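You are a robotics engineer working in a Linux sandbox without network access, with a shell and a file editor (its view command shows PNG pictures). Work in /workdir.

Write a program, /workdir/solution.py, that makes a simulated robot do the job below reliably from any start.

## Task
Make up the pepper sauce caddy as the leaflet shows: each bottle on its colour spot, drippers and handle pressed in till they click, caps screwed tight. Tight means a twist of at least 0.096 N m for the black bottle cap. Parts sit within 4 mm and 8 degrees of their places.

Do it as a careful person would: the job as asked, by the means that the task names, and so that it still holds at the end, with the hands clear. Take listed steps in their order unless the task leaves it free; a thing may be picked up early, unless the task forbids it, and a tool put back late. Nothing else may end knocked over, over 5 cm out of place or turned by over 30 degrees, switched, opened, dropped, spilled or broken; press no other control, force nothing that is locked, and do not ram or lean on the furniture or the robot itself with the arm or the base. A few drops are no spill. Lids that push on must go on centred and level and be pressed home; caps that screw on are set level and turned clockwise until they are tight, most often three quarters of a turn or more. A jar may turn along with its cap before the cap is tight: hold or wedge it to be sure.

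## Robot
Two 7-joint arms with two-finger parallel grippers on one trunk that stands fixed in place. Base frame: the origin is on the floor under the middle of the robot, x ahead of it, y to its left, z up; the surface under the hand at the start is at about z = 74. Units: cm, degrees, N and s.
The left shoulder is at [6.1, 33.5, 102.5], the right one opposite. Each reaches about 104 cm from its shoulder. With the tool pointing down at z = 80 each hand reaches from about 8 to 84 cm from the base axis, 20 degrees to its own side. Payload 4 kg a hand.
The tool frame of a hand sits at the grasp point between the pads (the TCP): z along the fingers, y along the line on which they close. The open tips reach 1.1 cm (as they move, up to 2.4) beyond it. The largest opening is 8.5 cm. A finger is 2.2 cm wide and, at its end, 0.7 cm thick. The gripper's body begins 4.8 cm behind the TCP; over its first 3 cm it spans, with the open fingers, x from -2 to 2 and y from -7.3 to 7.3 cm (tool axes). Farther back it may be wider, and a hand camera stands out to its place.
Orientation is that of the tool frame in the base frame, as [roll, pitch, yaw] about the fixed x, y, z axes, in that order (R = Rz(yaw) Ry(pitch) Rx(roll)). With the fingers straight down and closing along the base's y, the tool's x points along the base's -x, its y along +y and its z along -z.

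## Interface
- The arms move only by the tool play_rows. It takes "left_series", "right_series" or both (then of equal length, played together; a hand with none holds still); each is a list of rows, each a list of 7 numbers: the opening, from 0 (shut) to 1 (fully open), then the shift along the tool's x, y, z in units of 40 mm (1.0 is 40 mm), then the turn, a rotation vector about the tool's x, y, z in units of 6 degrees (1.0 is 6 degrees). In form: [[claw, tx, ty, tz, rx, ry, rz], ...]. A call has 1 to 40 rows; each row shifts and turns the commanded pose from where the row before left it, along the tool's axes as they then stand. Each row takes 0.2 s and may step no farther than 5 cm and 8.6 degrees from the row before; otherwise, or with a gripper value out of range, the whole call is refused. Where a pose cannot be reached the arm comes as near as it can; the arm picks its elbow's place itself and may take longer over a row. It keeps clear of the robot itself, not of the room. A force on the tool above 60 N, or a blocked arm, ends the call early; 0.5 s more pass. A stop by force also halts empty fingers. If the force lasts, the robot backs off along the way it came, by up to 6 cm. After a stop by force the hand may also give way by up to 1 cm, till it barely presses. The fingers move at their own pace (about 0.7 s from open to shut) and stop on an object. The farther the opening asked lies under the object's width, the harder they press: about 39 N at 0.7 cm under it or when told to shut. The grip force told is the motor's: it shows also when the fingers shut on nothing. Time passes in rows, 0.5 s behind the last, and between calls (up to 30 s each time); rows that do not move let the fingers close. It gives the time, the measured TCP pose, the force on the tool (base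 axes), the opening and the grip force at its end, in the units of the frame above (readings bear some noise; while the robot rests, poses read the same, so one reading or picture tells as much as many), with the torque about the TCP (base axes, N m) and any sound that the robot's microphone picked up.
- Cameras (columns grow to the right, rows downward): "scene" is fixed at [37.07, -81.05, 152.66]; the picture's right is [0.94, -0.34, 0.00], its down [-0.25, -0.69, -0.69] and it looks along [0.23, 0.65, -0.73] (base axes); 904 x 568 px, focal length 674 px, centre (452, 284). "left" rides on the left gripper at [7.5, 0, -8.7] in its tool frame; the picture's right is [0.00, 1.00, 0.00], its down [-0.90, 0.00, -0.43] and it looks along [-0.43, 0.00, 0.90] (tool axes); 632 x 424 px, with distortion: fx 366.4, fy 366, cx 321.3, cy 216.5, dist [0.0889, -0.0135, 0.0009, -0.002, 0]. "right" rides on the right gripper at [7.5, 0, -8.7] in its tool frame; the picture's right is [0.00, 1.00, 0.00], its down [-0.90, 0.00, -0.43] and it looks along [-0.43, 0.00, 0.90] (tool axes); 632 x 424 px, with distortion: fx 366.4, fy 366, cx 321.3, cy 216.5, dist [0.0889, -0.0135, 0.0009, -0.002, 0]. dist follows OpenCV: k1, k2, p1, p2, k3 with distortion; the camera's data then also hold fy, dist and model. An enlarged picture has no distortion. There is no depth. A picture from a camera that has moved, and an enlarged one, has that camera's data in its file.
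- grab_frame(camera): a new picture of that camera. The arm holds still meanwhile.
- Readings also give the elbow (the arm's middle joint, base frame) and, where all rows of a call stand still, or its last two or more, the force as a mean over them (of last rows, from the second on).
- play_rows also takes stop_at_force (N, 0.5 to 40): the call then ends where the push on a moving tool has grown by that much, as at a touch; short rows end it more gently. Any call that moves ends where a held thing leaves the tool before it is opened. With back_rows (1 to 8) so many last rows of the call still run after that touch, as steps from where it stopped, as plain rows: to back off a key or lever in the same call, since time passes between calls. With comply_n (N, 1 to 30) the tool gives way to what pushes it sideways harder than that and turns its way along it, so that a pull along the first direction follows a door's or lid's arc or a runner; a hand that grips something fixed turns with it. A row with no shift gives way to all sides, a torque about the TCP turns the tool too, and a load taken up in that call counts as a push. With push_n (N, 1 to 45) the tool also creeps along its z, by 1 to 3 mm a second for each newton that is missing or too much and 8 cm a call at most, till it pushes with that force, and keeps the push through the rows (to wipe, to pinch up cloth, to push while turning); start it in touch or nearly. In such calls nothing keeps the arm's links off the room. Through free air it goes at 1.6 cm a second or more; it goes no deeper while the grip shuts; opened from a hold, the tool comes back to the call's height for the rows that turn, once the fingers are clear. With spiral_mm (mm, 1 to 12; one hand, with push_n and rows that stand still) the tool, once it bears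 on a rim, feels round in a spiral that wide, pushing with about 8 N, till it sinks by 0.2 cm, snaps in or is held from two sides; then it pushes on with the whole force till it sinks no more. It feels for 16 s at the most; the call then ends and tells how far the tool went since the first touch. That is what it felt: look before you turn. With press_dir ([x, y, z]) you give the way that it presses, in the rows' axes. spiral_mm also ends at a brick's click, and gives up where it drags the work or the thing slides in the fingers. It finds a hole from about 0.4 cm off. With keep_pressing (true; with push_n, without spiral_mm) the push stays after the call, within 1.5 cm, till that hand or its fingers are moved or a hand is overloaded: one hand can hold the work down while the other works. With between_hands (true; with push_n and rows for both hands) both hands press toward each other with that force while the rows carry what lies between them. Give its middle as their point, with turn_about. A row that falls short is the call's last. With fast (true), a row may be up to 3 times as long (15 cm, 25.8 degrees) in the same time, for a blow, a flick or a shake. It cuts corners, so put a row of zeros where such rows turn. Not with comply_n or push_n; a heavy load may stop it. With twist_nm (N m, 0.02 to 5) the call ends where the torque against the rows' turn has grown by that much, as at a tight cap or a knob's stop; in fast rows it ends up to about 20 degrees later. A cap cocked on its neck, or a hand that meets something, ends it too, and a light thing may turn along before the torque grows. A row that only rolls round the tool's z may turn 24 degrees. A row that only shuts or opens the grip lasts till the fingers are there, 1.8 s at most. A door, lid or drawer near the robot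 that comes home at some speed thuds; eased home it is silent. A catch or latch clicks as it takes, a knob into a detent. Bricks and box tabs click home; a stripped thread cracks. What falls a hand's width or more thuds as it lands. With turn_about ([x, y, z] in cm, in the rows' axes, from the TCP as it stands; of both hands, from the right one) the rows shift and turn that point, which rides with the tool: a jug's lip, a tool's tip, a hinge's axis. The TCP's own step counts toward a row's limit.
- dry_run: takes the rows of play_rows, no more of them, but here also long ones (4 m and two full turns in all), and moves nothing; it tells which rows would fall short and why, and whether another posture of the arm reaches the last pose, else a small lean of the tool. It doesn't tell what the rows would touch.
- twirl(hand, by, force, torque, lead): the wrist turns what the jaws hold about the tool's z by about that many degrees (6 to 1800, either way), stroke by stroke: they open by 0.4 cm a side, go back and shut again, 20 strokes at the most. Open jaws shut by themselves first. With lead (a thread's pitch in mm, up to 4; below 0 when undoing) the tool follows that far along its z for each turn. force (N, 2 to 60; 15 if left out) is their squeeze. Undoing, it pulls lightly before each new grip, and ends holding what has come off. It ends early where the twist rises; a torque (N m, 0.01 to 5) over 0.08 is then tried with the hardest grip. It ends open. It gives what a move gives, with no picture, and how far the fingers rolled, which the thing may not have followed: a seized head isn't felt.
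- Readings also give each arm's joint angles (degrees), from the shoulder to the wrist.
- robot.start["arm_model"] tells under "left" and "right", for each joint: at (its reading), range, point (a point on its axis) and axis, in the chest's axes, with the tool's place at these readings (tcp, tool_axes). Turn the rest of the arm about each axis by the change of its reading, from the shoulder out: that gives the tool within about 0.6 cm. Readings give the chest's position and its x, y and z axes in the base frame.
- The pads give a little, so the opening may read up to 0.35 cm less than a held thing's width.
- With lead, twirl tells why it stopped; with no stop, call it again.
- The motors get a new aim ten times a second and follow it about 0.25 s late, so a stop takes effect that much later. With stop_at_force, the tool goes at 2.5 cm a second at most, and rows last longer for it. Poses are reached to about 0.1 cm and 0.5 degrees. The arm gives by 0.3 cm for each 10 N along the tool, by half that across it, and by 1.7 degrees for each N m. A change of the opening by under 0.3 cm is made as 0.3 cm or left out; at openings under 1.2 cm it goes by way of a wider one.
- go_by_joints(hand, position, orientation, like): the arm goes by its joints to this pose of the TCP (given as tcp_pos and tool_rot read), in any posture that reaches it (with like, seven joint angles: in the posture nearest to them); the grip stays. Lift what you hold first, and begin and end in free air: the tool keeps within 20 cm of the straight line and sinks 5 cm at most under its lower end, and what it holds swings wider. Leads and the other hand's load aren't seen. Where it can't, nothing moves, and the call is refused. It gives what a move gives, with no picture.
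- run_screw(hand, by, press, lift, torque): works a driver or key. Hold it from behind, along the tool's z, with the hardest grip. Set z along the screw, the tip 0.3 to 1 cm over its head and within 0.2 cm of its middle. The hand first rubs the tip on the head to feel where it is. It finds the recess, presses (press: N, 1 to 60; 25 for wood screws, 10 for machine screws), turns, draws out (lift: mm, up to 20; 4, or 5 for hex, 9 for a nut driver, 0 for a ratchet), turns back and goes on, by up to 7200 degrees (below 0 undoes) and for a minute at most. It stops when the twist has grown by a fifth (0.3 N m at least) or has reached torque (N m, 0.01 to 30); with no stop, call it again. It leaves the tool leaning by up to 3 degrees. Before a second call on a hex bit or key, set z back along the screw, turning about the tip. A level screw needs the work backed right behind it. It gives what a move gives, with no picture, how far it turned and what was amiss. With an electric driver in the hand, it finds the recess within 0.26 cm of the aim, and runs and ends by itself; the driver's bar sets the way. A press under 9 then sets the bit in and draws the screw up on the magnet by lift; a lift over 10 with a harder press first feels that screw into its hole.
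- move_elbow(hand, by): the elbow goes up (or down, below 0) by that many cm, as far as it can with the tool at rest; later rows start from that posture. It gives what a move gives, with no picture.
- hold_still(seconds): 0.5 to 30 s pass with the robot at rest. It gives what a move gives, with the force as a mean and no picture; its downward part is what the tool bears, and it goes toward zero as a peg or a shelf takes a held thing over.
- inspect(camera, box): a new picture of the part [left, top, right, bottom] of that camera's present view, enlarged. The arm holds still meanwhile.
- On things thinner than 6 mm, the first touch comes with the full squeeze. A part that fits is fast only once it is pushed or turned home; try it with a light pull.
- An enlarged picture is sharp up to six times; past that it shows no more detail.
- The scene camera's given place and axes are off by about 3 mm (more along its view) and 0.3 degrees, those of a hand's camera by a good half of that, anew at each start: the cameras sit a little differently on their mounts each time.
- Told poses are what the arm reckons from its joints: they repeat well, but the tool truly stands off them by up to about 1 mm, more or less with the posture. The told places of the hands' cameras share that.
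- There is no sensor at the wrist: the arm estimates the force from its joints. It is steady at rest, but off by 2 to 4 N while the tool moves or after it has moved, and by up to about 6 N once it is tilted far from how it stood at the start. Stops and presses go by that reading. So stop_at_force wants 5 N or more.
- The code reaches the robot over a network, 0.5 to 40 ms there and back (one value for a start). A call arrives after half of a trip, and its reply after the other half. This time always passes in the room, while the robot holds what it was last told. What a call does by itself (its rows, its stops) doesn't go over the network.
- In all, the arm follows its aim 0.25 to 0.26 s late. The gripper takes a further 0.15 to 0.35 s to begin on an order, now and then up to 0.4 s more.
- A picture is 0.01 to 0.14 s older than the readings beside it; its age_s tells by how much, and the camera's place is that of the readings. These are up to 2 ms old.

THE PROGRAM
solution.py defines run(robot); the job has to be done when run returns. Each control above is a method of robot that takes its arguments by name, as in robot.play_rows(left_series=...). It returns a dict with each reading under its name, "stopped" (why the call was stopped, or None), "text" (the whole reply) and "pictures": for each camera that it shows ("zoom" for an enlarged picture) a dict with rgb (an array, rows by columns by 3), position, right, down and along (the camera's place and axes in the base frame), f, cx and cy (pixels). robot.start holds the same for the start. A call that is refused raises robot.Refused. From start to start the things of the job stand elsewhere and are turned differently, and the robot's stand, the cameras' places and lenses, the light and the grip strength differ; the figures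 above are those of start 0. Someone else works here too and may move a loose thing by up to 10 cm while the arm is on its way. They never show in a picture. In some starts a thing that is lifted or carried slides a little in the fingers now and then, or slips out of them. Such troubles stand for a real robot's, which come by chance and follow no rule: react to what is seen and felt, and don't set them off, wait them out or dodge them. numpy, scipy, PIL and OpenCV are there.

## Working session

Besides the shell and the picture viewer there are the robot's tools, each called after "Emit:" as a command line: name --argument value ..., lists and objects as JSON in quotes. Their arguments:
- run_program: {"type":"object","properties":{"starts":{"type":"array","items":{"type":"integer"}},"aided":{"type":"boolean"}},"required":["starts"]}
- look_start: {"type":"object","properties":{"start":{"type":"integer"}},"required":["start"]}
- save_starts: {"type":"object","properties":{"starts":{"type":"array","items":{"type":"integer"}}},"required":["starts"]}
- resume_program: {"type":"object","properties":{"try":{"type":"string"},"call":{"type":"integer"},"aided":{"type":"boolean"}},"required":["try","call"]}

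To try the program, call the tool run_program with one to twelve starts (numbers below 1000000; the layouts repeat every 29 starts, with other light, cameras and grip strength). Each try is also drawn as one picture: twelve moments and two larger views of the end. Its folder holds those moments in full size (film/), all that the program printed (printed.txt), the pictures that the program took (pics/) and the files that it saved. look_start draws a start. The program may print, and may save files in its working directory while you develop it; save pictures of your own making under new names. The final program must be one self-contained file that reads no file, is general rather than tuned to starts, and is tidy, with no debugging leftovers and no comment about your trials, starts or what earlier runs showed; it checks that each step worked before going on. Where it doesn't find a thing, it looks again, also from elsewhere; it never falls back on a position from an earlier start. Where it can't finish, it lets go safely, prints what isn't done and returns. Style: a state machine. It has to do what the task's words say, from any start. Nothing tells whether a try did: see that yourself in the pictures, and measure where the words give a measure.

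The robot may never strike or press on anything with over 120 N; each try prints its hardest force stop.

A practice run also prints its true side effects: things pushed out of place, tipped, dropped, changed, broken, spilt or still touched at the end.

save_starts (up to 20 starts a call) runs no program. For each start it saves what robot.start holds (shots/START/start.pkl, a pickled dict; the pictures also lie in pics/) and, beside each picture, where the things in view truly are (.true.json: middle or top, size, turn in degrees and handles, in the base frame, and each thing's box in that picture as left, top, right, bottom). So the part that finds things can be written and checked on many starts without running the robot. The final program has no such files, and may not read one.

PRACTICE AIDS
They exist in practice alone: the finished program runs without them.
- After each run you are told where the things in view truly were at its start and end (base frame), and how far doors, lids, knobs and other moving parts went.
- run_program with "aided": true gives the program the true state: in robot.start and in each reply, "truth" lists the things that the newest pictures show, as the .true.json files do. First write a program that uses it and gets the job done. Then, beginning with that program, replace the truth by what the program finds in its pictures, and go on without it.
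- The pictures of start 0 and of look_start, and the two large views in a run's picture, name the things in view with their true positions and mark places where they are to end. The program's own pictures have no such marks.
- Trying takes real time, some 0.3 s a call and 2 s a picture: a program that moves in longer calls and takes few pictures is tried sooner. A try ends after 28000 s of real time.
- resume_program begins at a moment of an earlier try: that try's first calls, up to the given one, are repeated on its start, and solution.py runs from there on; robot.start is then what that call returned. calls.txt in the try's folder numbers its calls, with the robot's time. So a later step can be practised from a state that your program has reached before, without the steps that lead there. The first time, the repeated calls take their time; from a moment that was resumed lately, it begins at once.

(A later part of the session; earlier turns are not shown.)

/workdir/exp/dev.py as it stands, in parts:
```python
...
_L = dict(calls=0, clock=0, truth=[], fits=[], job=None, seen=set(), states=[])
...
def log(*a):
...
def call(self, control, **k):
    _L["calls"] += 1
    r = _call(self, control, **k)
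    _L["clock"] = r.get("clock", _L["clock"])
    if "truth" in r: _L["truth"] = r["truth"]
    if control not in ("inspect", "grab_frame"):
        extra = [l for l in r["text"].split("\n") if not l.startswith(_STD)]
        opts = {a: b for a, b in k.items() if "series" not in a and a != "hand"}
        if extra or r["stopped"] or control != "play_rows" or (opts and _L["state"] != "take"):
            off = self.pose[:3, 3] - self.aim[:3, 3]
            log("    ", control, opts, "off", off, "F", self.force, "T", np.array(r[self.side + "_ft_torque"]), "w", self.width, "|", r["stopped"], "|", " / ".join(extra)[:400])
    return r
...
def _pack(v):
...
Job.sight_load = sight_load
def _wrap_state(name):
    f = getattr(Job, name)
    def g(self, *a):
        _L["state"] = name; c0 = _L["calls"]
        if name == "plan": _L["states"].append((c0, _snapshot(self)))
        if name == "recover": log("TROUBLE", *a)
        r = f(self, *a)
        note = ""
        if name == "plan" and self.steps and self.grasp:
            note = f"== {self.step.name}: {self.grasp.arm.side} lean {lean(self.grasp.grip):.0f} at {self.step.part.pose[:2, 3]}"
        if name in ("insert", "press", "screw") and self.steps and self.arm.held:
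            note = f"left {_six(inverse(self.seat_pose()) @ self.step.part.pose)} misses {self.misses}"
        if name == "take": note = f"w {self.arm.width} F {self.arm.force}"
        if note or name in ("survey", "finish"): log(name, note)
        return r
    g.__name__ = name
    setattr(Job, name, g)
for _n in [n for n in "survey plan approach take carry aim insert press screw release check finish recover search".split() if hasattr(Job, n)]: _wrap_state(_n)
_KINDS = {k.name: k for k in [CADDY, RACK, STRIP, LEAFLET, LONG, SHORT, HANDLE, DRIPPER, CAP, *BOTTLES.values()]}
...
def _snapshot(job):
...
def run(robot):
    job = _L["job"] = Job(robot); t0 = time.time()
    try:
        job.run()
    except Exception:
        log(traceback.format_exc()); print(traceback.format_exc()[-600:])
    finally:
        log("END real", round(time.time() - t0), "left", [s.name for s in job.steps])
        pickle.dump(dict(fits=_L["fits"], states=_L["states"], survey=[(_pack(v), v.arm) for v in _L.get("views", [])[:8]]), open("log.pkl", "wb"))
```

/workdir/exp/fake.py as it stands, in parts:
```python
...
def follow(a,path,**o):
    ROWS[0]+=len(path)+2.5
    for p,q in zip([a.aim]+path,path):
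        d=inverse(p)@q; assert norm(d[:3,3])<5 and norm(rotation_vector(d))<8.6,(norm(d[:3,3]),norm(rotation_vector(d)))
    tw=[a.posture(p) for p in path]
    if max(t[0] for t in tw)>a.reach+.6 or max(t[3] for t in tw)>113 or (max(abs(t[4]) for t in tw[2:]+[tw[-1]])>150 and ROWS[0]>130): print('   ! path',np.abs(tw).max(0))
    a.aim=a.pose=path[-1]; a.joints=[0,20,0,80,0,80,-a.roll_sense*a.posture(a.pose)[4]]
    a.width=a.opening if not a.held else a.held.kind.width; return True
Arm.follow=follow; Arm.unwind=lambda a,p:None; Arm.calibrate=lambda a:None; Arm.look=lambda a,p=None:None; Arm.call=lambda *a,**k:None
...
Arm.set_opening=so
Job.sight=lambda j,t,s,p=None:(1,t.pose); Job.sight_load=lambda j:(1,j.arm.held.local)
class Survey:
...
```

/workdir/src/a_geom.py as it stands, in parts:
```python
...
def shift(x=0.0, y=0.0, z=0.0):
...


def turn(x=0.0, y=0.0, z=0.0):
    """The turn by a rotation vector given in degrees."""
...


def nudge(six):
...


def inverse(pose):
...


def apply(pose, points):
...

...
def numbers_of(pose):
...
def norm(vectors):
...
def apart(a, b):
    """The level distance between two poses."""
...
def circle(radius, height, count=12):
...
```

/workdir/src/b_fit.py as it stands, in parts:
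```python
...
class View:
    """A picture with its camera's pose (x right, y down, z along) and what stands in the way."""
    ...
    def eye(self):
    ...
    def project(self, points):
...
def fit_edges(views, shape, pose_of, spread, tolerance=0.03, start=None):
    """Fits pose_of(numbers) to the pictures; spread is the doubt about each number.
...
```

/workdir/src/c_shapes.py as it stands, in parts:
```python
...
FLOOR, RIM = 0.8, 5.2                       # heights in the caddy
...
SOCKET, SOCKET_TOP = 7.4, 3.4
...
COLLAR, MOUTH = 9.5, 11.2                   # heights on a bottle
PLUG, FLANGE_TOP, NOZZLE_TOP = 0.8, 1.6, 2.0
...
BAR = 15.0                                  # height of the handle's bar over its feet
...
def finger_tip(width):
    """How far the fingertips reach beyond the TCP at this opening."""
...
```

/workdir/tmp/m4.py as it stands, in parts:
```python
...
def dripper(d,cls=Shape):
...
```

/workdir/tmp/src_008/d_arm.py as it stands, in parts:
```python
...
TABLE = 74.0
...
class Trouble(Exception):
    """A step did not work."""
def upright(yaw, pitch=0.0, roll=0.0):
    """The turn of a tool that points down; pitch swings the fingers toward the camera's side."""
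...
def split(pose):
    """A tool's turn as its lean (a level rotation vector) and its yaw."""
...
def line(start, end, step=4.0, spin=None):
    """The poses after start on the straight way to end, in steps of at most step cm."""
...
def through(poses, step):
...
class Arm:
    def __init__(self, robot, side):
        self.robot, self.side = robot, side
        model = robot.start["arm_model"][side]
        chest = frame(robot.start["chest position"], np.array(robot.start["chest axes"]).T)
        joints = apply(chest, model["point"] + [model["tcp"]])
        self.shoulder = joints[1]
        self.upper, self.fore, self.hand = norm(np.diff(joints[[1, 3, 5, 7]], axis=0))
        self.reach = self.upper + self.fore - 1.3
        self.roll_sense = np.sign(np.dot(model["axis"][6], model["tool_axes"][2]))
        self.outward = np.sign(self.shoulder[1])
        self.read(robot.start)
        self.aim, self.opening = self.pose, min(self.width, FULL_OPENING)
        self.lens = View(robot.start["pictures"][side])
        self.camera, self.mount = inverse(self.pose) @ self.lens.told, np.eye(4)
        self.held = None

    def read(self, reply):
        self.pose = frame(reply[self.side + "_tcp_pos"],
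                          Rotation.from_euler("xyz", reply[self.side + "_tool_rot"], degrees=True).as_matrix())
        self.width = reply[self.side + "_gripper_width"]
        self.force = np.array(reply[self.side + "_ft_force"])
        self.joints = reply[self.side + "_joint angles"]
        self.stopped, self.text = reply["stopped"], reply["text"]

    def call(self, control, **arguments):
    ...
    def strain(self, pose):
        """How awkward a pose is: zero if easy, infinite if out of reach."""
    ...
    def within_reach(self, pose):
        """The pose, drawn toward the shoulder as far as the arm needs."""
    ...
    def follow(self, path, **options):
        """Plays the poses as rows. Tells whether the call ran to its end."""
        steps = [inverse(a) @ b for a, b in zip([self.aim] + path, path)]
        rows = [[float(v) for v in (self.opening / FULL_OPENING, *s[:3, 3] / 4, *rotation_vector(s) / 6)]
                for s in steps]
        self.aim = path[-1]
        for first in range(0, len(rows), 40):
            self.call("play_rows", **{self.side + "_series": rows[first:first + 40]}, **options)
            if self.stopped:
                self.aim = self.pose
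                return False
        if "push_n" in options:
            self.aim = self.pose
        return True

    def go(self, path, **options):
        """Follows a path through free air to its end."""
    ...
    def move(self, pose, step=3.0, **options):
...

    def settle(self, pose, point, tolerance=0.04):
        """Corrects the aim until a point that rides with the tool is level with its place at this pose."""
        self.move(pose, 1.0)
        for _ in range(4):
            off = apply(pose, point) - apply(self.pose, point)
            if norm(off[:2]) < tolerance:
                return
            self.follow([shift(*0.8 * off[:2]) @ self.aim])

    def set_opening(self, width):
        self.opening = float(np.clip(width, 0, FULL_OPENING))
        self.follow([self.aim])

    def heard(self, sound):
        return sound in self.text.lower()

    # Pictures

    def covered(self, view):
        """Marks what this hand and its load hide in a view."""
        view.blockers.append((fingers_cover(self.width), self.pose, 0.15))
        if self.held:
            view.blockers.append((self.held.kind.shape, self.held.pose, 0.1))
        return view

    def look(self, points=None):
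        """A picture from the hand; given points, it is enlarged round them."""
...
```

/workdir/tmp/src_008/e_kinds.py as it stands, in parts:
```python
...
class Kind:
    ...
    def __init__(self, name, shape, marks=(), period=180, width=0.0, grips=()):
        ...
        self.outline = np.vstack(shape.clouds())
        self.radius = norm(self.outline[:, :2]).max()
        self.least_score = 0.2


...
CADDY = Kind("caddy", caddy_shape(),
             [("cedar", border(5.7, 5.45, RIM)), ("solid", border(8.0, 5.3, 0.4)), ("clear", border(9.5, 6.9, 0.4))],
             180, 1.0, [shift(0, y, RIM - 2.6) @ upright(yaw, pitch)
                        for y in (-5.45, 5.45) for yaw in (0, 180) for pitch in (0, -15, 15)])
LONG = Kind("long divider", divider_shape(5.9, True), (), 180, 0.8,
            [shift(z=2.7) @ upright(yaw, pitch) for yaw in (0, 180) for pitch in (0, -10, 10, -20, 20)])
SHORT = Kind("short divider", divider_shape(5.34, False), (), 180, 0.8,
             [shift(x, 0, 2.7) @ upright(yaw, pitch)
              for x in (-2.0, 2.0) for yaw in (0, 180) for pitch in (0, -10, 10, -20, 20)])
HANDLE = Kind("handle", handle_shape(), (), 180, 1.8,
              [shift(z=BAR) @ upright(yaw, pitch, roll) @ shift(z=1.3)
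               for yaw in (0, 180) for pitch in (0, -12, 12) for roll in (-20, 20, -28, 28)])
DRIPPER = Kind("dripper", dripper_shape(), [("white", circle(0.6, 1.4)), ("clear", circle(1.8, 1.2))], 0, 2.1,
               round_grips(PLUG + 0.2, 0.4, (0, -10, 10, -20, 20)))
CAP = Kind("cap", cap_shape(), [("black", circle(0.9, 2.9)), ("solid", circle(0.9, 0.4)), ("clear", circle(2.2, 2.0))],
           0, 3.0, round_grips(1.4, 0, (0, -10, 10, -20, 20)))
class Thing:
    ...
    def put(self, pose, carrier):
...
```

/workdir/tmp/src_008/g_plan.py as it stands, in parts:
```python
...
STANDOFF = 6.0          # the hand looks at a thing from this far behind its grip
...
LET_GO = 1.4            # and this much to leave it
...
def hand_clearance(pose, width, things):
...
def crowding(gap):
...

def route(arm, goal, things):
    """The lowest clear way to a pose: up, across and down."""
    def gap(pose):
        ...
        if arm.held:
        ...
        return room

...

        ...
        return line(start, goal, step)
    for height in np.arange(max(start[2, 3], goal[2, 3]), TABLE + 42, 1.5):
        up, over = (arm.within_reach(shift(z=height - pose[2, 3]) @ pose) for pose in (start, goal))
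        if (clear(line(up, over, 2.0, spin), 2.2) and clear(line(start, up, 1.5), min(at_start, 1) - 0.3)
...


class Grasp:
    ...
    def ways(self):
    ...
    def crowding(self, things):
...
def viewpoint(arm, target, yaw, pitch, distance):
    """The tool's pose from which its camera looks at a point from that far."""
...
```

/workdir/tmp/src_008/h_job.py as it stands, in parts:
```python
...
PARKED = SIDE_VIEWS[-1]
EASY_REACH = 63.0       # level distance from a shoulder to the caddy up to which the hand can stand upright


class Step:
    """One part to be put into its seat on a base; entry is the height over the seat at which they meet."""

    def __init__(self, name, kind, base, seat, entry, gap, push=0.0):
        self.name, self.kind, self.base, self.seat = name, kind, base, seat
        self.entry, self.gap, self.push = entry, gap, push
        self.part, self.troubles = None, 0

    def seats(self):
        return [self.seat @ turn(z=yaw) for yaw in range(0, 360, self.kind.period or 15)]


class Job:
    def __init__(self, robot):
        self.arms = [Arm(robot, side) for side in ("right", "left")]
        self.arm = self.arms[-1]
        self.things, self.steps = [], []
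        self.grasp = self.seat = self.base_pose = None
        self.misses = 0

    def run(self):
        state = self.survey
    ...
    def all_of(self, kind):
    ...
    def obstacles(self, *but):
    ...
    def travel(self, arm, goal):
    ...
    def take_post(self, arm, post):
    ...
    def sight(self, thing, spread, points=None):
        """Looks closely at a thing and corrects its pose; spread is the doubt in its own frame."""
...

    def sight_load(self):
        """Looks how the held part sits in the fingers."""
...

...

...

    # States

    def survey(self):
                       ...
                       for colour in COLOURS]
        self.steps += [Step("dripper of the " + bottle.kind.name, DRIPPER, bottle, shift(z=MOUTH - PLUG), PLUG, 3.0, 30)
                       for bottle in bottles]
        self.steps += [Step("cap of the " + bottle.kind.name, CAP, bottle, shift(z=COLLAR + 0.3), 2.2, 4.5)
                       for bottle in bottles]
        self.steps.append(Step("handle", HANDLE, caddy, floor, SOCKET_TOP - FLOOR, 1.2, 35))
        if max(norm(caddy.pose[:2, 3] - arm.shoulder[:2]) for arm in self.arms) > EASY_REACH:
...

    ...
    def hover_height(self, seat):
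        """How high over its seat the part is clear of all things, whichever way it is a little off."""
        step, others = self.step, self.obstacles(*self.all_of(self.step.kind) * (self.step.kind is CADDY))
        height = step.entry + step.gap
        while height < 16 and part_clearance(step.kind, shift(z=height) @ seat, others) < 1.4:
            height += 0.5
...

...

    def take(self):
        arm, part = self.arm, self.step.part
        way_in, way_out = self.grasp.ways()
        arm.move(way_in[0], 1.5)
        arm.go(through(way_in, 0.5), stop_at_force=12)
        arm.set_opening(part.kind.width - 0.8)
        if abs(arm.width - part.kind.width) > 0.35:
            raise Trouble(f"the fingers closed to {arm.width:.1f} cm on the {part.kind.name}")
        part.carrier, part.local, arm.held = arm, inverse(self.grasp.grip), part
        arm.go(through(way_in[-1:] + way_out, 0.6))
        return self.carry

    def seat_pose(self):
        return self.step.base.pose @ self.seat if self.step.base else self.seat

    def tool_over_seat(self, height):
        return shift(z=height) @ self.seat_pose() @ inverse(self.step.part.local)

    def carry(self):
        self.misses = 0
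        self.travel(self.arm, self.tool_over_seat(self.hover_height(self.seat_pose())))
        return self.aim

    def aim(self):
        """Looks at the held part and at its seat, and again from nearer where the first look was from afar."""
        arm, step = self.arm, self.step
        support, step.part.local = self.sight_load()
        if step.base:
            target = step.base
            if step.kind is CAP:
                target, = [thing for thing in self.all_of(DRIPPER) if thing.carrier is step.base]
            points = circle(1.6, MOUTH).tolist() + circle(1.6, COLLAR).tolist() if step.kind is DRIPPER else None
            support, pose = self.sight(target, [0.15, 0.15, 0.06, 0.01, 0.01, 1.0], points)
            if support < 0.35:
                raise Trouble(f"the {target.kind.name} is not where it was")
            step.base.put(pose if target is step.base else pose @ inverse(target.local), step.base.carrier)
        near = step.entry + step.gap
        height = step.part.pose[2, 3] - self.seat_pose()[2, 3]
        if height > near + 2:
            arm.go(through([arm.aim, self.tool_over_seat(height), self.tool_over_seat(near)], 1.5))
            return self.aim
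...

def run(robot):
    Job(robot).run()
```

View /workdir/tmp/a.png

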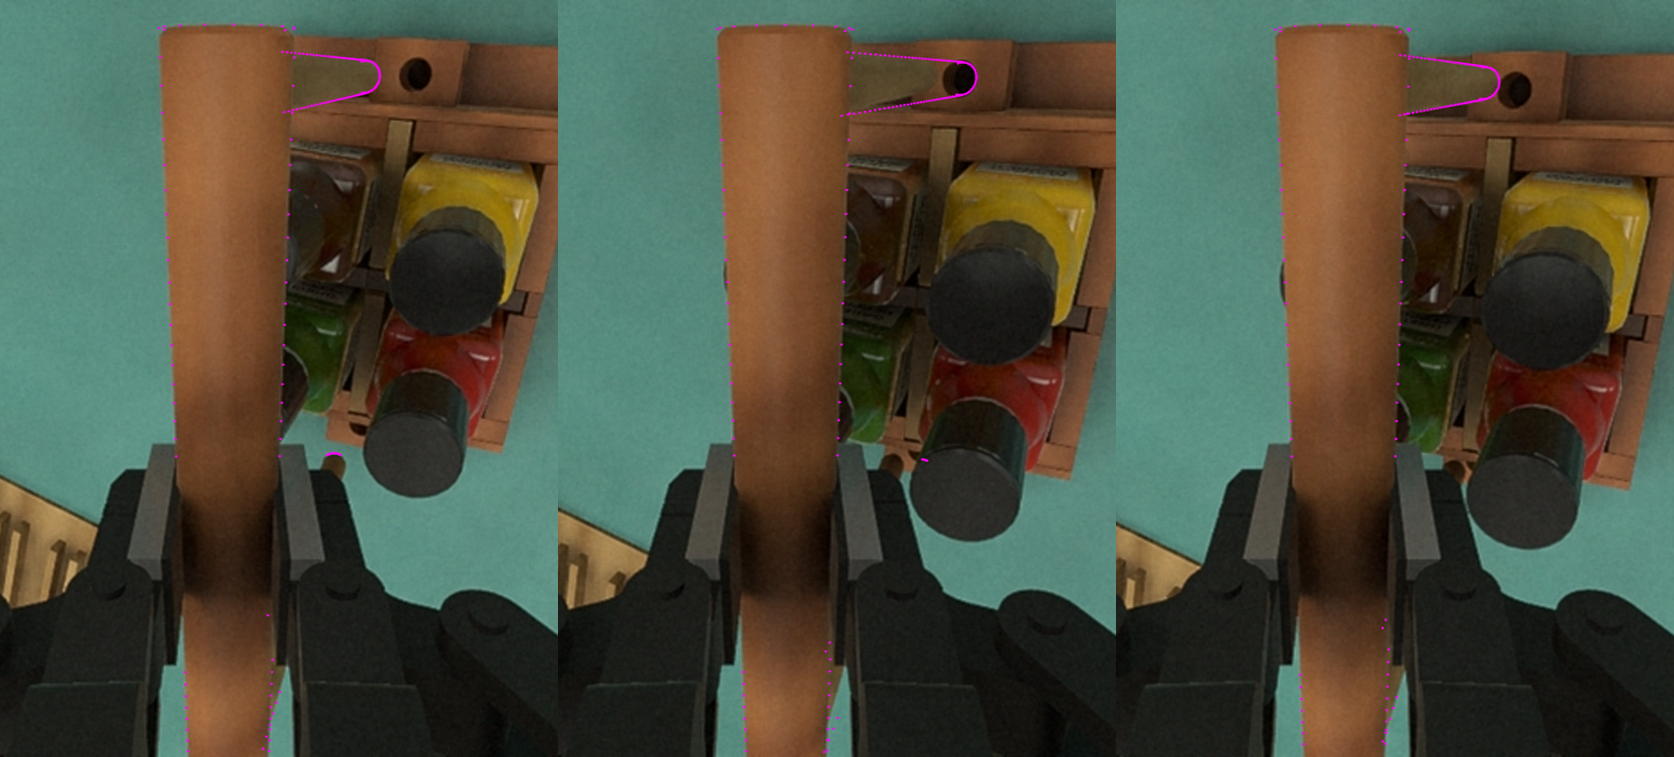

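```bash
cd /workdir && python3 - <<'E'
def sub(f,a,b,n=1):
    s=open(f).read(); assert s.count(a)>=1,(f,a); open(f,'w').write(s.replace(a,b) if n==0 else s.replace(a,b,n))
def between(f,a,b,new):
    s=open(f).read(); i=s.index(a); j=s.index(b,i) if b else len(s); open(f,'w').write(s[:i]+new+s[j:])
between('src/d_arm.py','    def settle(','    def set_opening','''    def settle(self, pose, points, tolerance=0.035):
        """Corrects the aim until points that ride with the tool are level with their places at this pose."""
        self.move(pose, 1.0)
        for _ in range(5):
            now = apply(self.pose, points)
            if norm((apply(pose, points) - now)[:, :2]).max() < tolerance:
                return
            centre = shift(*now.mean(0))
            error = numbers_of(inverse(centre) @ pose @ inverse(self.pose) @ centre)
            self.follow([centre @ nudge(0.8 * error) @ inverse(centre) @ self.aim])

''')
sub('src/d_arm.py','''        self.stopped, self.text = reply["stopped"], reply["text"]
''','''        self.stopped = reply["stopped"]
        self.clicks += reply["text"].count("snap")
''')
sub('src/d_arm.py','''        self.read(robot.start)
''','''        self.clicks = 0
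        self.read(robot.start)
''')
between('src/d_arm.py','    def heard(','    # Pictures','''    def has_lost_load(self):
        return self.held is not None and self.width < self.held.kind.width / 2

''')
sub('src/d_arm.py','''            if self.stopped:
                self.aim = self.pose
                return False
''','''            if self.stopped or "push_n" in options:
                self.aim = self.pose
            if self.has_lost_load():
                raise Trouble(f"the {self.held.kind.name} slipped out of the fingers")
            if self.stopped:
                return False
''')
sub('src/d_arm.py','''        if "push_n" in options:
            self.aim = self.pose
        return True''','''        return True''')
sub('src/e_kinds.py','''        self.radius = norm(''','''        self.foot = self.outline[self.outline[:, 2] < 0.15]
        self.height = self.outline[:, 2].max()
        self.radius = norm(''')
sub('src/g_plan.py','''    for height in np.arange(max(start[2, 3], goal[2, 3]), TABLE + 42, 1.5):
''','''    lowest = max(start[2, 3], goal[2, 3])
    if apart(start, goal) > 8:
        lowest = max(lowest, headroom(arm, goal, things))
    for height in np.arange(lowest, TABLE + 42, 1.5):
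''')
sub('src/g_plan.py','''def route(arm''','''def headroom(arm, goal, things):
    """The tool's height at which it passes over the loose things near its way, even if they were moved."""
    way = np.linspace(arm.aim[:2, 3], goal[:2, 3], 20)
    tops = [thing.kind.height for thing in things if thing.carrier is None and thing.kind.width
            and norm(way - thing.pose[:2, 3]).min() < 18]
    hanging = finger_tip(arm.opening)
    if arm.held:
        hanging = goal[2, 3] - apply(goal @ arm.held.local, arm.held.kind.outline)[:, 2].min()
    return TABLE + max(tops, default=0) + 1.0 + hanging


def route(arm''')
J='src/h_job.py'
between(J,'class Step:','class Job','''class Step:
    """One part to be put into its seat on a base.

    Heights over the seat: at entry the two meet, from gap above that the hand aims, and at slack the part
    counts as in. A part with a push has to be pressed with that force till it clicks."""

    def __init__(self, name, kind, base, seat, entry, gap, slack=0.35, push=0.0):
        self.name, self.kind, self.base, self.seat = name, kind, base, seat
        self.entry, self.gap, self.slack, self.push = entry, gap, slack, push
        self.part, self.troubles = None, 0

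    def seats(self):
        return [self.seat @ turn(z=yaw) for yaw in range(0, 360, self.kind.period or 15)]


''')
sub(J,'''EASY_REACH = 63.0 ''','''# Where a part bears on the rim, the next tries go aside by these steps: along it, across it, and turned.
ASIDE = ((0, 0, 0), (0, 0, 0), (0, 1, 0), (0, -1, 0), (1, 0, 0), (-1, 0, 0), (0, 0, 1), (0, 0, -1),
         (1, 1, 0), (-1, -1, 0), (1, -1, 0), (-1, 1, 0), (2, 0, 0), (-2, 0, 0))
EASY_REACH = 63.0 ''')
between(J,'    def sight_load(self)','    # States','''    def sight_load(self, widely=True):
        """Looks how the held part sits in the fingers, in which it may have slid."""
        arm, part = self.arm, self.arm.held
        pads = shift(z=finger_tip(arm.width) - 0.7)
        view = arm.look(np.vstack([apply(part.pose, part.kind.outline) + 0.7 * side for side in (X, -X, Y, -Y)]))
        view.blockers = view.blockers[:1] + [(other.kind.shape, other.pose, 0.05) for other in self.obstacles()
                                             if apart(other.pose, part.pose) < 15]
        twist = {0: 0.01, 90: 2.0}.get(part.kind.period, 0.4)

        def fit(local, wide, roll):
            def local_of(n):
                return pads @ nudge([*n[:5], 0]) @ inverse(pads) @ local @ turn(z=n[5])
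            numbers, support, _ = fit_edges([view], part.kind.shape, lambda n: arm.pose @ local_of(n),
                                            [0.12 * wide, 0.07, 0.1 * wide, roll, 1.2 * wide, twist])
            return support - 0.01 * (wide - 1), local_of(numbers)

        fits = [fit(part.local, wide, 0.4) for wide in ((1, 4, 9) if widely else (1,))]
        if widely and part.kind is HANDLE:
            bar = max(fits, key=lambda pair: pair[0])[1] @ shift(z=BAR)
            fits += [fit(bar @ turn(x=roll) @ shift(z=-BAR), 1, 0.8) for roll in np.arange(-9, 10, 1.5)]
        return fit(max(fits, key=lambda pair: pair[0])[1], 1, 0.4)

    def measure_load(self, widely=True):
        support, local = self.sight_load(widely)
        if support < 0.4:
            raise Trouble(f"the {self.arm.held.kind.name} is not plain to see in the fingers")
        self.arm.held.local = local

    def measure_base(self):
        """Looks where the seat is now; a bottle with its dripper in is told by the dripper."""
        step = self.step
        target, points = step.base, None
        if step.kind is CAP:
            target, = [thing for thing in self.all_of(DRIPPER) if thing.carrier is step.base]
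        if step.kind is DRIPPER:
            points = np.vstack([circle(1.6, MOUTH), circle(1.6, COLLAR)])
        support, pose = self.sight(target, [0.15, 0.15, 0.06, 0.01, 0.01, 1.0], points)
        if support < 0.5:
            support, pose = self.sight(target, [0.6, 0.6, 0.06, 0.01, 0.01, 4.0], points)
        if support < 0.45:
            raise Trouble(f"the {target.kind.name} is not where it was")
        step.base.put(pose if target is step.base else pose @ inverse(target.local), step.base.carrier)

''')
sub(J,'''        self.steps += [Step("dripper of the " + bottle.kind.name, DRIPPER, bottle, shift(z=MOUTH - PLUG), PLUG, 3.0, 30)
                       for bottle in bottles]
        self.steps += [Step("cap of the " + bottle.kind.name, CAP, bottle, shift(z=COLLAR + 0.3), 2.2, 4.5)
                       for bottle in bottles]
        self.steps.append(Step("handle", HANDLE, caddy, floor, SOCKET_TOP - FLOOR, 1.2, 35))''','''        self.steps += [Step("dripper of the " + bottle.kind.name, DRIPPER, bottle, shift(z=MOUTH - PLUG),
                            PLUG, 3.0, 0.45, 22) for bottle in bottles]
        self.steps += [Step("cap of the " + bottle.kind.name, CAP, bottle, shift(z=COLLAR + 0.1), 2.4, 4.5, 1.8)
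                       for bottle in bottles]
        self.steps.append(Step("handle", HANDLE, caddy, floor, SOCKET_TOP - FLOOR, 1.0, 1.5, 30))''')
sub(J,'''        height = step.entry + step.gap
        while''','''        height = 11.0 if step.kind is HANDLE else step.entry + step.gap
        while''')
between(J,'    def take(self)','def run(robot)','''    def take(self):
        arm, part = self.arm, self.step.part
        way_in, way_out = self.grasp.ways()
        arm.settle(way_in[0], np.zeros((1, 3)), 0.12)
        arm.go(through(way_in, 0.5), stop_at_force=12)
        arm.set_opening(part.kind.width - 0.8)
        if abs(arm.width - part.kind.width) > 0.35:
            raise Trouble(f"the fingers closed to {arm.width:.1f} cm on the {part.kind.name}")
        part.carrier, part.local, arm.held = arm, inverse(self.grasp.grip), part
        arm.go(through(way_in[-1:] + way_out, 0.6))
        return self.carry

    def seat_pose(self):
        return self.step.base.pose @ self.seat if self.step.base else self.seat

    def tool_over_seat(self, height, aside=np.eye(4)):
        return shift(z=height) @ self.seat_pose() @ aside @ inverse(self.step.part.local)

    def height_left(self):
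        """How far the highest point of the part's foot is over its seat."""
        part = self.step.part
        return (apply(part.pose, part.kind.foot) - apply(self.seat_pose(), part.kind.foot))[:, 2].max()

    def carry(self):
        self.misses = 0
        self.travel(self.arm, self.tool_over_seat(self.hover_height(self.seat_pose())))
        return self.aim

    def aim(self):
        """Looks at the held part and at its seat, and again from nearer where the first look was from afar."""
        arm, step = self.arm, self.step
        self.measure_load()
        if not step.base:
            return self.lower
        self.measure_base()
        near, height = step.entry + step.gap, self.height_left()
        if height > near + 2:
            arm.go(through([arm.aim, self.tool_over_seat(height), self.tool_over_seat(near)], 1.5), stop_at_force=12)
            self.measure_load(widely=False)
            self.measure_base()
        return self.enter

    def enter(self):
        """Feels the part's foot past the rim."""
        arm, step = self.arm, self.step
        along, across, turned = 0.07 * np.array(ASIDE[self.misses])
        aside = shift(along, across) @ turn(z=np.degrees(turned / max(step.kind.radius, 3)))
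        arm.settle(self.tool_over_seat(step.entry + 0.3, aside), apply(step.part.local, step.kind.foot))
        arm.follow(line(arm.aim, shift(z=-1.1) @ arm.aim, 0.1), stop_at_force=7)
        if step.kind.radius > 4:
            self.measure_load(widely=step.kind is not HANDLE)
        return self.lower if self.height_left() < step.entry - 0.3 else self.miss

    def lower(self):
        arm, step = self.arm, self.step
        if not step.base:
            arm.move(self.tool_over_seat(0.5), 1.0)
        start, left = arm.aim, self.height_left()
        near = shift(z=-max(0.0, left - step.slack - 0.2)) @ start
        arm.follow(line(start, near, 0.35) + line(near, shift(z=-left - 0.35) @ start, 0.1), stop_at_force=9)
        if step.base and self.height_left() > step.slack:
            return self.miss
        return self.press if step.push else self.screw if step.kind is CAP else self.release

    def miss(self):
        self.misses += 1
        self.arm.move(shift(z=self.hover_height(self.seat_pose()) - self.height_left()) @ self.arm.pose, 1.0)
        if self.misses == len(ASIDE):
            raise Trouble(f"the {self.step.kind.name} does not go in")
        return self.aim

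    def press(self):
        arm, step = self.arm, self.step
        for force in np.linspace(step.push, 45, 3):
            arm.follow([arm.aim] * 8, push_n=float(force), press_dir=(-Z @ arm.pose[:3, :3]).tolist())
            if arm.clicks > self.clicks:
                return self.release
        raise Trouble(f"the {step.kind.name} does not click")

    def screw(self):
        """Lets the cap settle on its thread, takes it again with the hand upright, and turns it till it is tight."""
        arm, cap = self.arm, self.step.part
        cap.put(self.seat_pose(), self.step.base)
        arm.held = None
        arm.set_opening(CAP.width + 1.0)
        arm.move(shift(*cap.pose[:3, 3] + 1.7 * Z) @ upright(split(arm.pose)[1]) @ shift(z=-finger_tip(CAP.width)), 1)
        for by in (1000, 200):
            arm.call("twirl", hand=arm.side, by=by, force=20, torque=0.15, lead=2.5)
            arm.aim, arm.opening = arm.pose, arm.width
            if arm.stopped and "twist" in arm.stopped:
                return self.release
        raise Trouble("the cap does not come tight")

    def release(self):
        arm, step = self.arm, self.step
        step.part.put(self.seat_pose(), step.base)
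        arm.held = None
        arm.set_opening(step.kind.width + LET_GO)
        arm.move(arm.aim @ shift(z=-STANDOFF), 1.5)
        return self.check

    def check(self):
        step = self.step
        support, pose = self.sight(step.part, [0.12, 0.12, 0.15, 0.5, 0.5, 1.0])
        if support < 0.4 or norm(pose[:3, 3] - step.part.pose[:3, 3]) > 0.6:
            raise Trouble(f"the {step.kind.name} does not sit in its place")
        self.steps.pop(0)
        return self.plan

    def finish(self):
        self.take_post(self.arm, PARKED)

    def recover(self, trouble):
        print("Not done:", trouble)


''')
sub(J,'''        self.misses = 0
        self.travel(''','''        self.misses, self.clicks = 0, self.arm.clicks
        self.travel(''')
sub(J,'''        self.misses = 0

    def run''','''        self.misses = self.clicks = 0

    def run''')
D='exp/dev.py'
sub(D,'''if name in ("insert", "press", "screw") and self.steps and self.arm.held:''','''if name in ("enter", "lower", "press") and self.steps and self.arm.held:''')
sub(D,'''carry aim insert press''','''carry aim enter lower miss press''')
sub(D,'''        if name == "recover": log("TROUBLE", *a)
''','''        if name == "recover": log("TROUBLE", *a); _after_trouble(self)
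''')
sub(D,'''        note = ""
''','''        note = ""
        if name == "survey" and ONLY: self.steps = [s for s in self.steps if ONLY(s)]
        if name == "aim" and self.step.kind is HANDLE and self.misses == 0 and SIDE_LOOK: _side_look(self)
''')
sub(D,'''def _wrap_state(name):''','''ONLY = None; SIDE_LOOK = False
def _scene(job, point, half):
    v = View(job.arm.robot.start["pictures"]["scene"]); u = v.project(np.array(point)); h = np.array([half * 1.59, half])
    _L["calls"] += 1
    return job.arm.robot.inspect(camera="scene", box=[int(a) for a in (*np.maximum(u - h, 0), *np.minimum(u + h, v.size))])
def _side_look(job):
    for x in (-SOCKET, SOCKET): _scene(job, apply(job.step.part.pose, [x, 0, 0]), 47)
def _after_trouble(job):
    "views round the place of the trouble, for offline work"
    arm = job.arm
    try:
        if arm.has_lost_load() or not arm.held:
            at = (arm.held or job.step.part).pose[:3, 3].copy(); log("at", at); at[2] = TABLE
            arm.held = None; arm.opening = 8.5; arm.aim = arm.pose
            arm.follow(line(arm.aim, arm.within_reach(shift(z=8) @ arm.aim)))
            bearing = np.degrees(np.arctan2(*(at - arm.shoulder)[1::-1]))
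            for yaw in (0, 100, -100):
                poses = [viewpoint(arm, at, bearing + yaw + dy, p, 36) for p in (0, 15, 30, -15) for dy in (0, 30, -30)]
                pose = min(poses, key=lambda q: arm.strain(q) + crowding(hand_clearance(q, 8.5, job.obstacles(job.step.part)) - 2))
                job.arm.go(route(arm, pose, job.obstacles(job.step.part))); v = arm.look()
                _L.setdefault("lost", []).append((_pack(v), v.arm, _L["truth"], at, _snapshot(job)))
            log([t for t in _L["truth"] if t["tilt"] > 5])
    except Exception: log(traceback.format_exc()[-300:])
def _wrap_state(name):''')
sub(D,'''pickle.dump(dict(fits''','''pickle.dump(dict(lost=_L.get("lost"), fits''')
sub(D,'''"left", [s.name for s in job.steps])''','''"left", len(job.steps))''')
sub(D,'''        if extra or r["stopped"] or control != "play_rows" or (opts and _L["state"] != "take"):''','''        extra = [l for l in extra if not l.startswith("stopped in")]
        if extra or r["stopped"] or control != "play_rows" or "push_n" in opts:''')
sub(D,'''if "series" not in a and a != "hand"}''','''if "series" not in a and a not in ("hand", "press_dir", "position", "orientation", "like")}''')
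open('exp/short.py','w').write('''ONLY = lambda s: s.kind in (CADDY, LONG, SHORT, HANDLE) or "brown" in s.name
SIDE_LOOK = True
''')
E
python3 build.py exp/dev.py exp/short.py && sed -i 's/Job.sight_load=lambda j:/Job.sight_load=lambda j,w=0:/; s/a.width=a.opening if/a.clicks+=("push_n" in o); a.stopped="twist"; a.width=a.opening if/' exp/fake.py && timeout 500 python3 exp/fake.py 0 4 7 9 13 | cut -c1-330
```

```text
0 cad:l0/0.0/0.0->[ 42. -10.] lon:l0/0.6/0.4 sho:l0/0.1/2.2 bro:l12/0.6/0.0 gre:l0/0.0/0.0 yel:l0/0.0/0.0 red:l0/0.0/0.0 dri:r0/0.0/0.6 dri:r0/0.0/0.6 dri:r10/0.4/0.7 dri:r10/0.5/0.7 cap:r0/0.0/0.0 cap:r0/0.2/0.0 cap:r0/0.0/0.0 cap:r0/0.3/0.0 han:l20/2.2/0.0 rows 426s cpu 6
4 lon:l0/0.0/0.4 sho:l0/0.2/2.2 bro:l0/0.0/0.0 gre:l0/0.0/0.0 yel:l0/0.0/0.0 red:l12/0.6/0.0 dri:l0/0.6/0.6 dri:l10/0.5/0.7 dri:l10/0.4/0.7 dri:l20/1.8/0.8 cap:l0/0.0/0.0 cap:l0/0.0/0.0 cap:l0/0.0/1.3 cap:r0/0.0/0.0 han:l20/1.8/0.0 rows 401s cpu 6
7 lon:l0/0.0/0.4 sho:l20/2.0/3.6 bro:r12/0.6/0.0 gre:r0/0.2/0.0 yel:l12/1.7/0.0 red:l12/0.7/0.0 dri:l0/0.1/0.6 dri:r0/0.0/0.6 dri:r10/0.5/0.7 dri:r10/0.4/0.7 cap:r0/0.0/0.0 cap:r0/0.3/0.0 cap:r0/0.6/0.0 cap:r10/1.6/0.1 han:l20/2.0/0.0 rows 414s cpu 6
9 cad:l0/0.0/0.0->[42. 10.] lon:l0/0.0/0.4 sho:l0/0.0/2.2 bro:l0/0.0/0.0 gre:l24/3.9/0.0 yel:l24/2.6/0.0 red:l0/0.0/0.0 dri:l10/0.5/0.7 dri:r0/0.0/0.6 dri:r10/0.6/0.7 dri:r10/0.4/0.7 cap:r0/0.0/0.0 cap:r0/0.0/0.0 cap:r0/0.7/0.0 cap:r10/2.3/0.1 han:l20/1.8/0.0 rows 433s cpu 6
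13 lon:l0/0.0/0.4 sho:l10/0.5/2.2 bro:l0/0.0/0.0 gre:l24/2.6/0.0 yel:l12/0.6/0.0 red:l12/0.6/0.0 dri:l0/0.0/0.6 dri:l10/0.4/0.7 dri:r0/0.0/0.6 dri:r20/1.8/0.8 cap:r0/0.0/0.0 cap:l0/0.1/0.0 cap:l0/0.0/0.0 cap:r0/0.8/0.0 han:l20/1.8/0.0 rows 415s cpu 6
```

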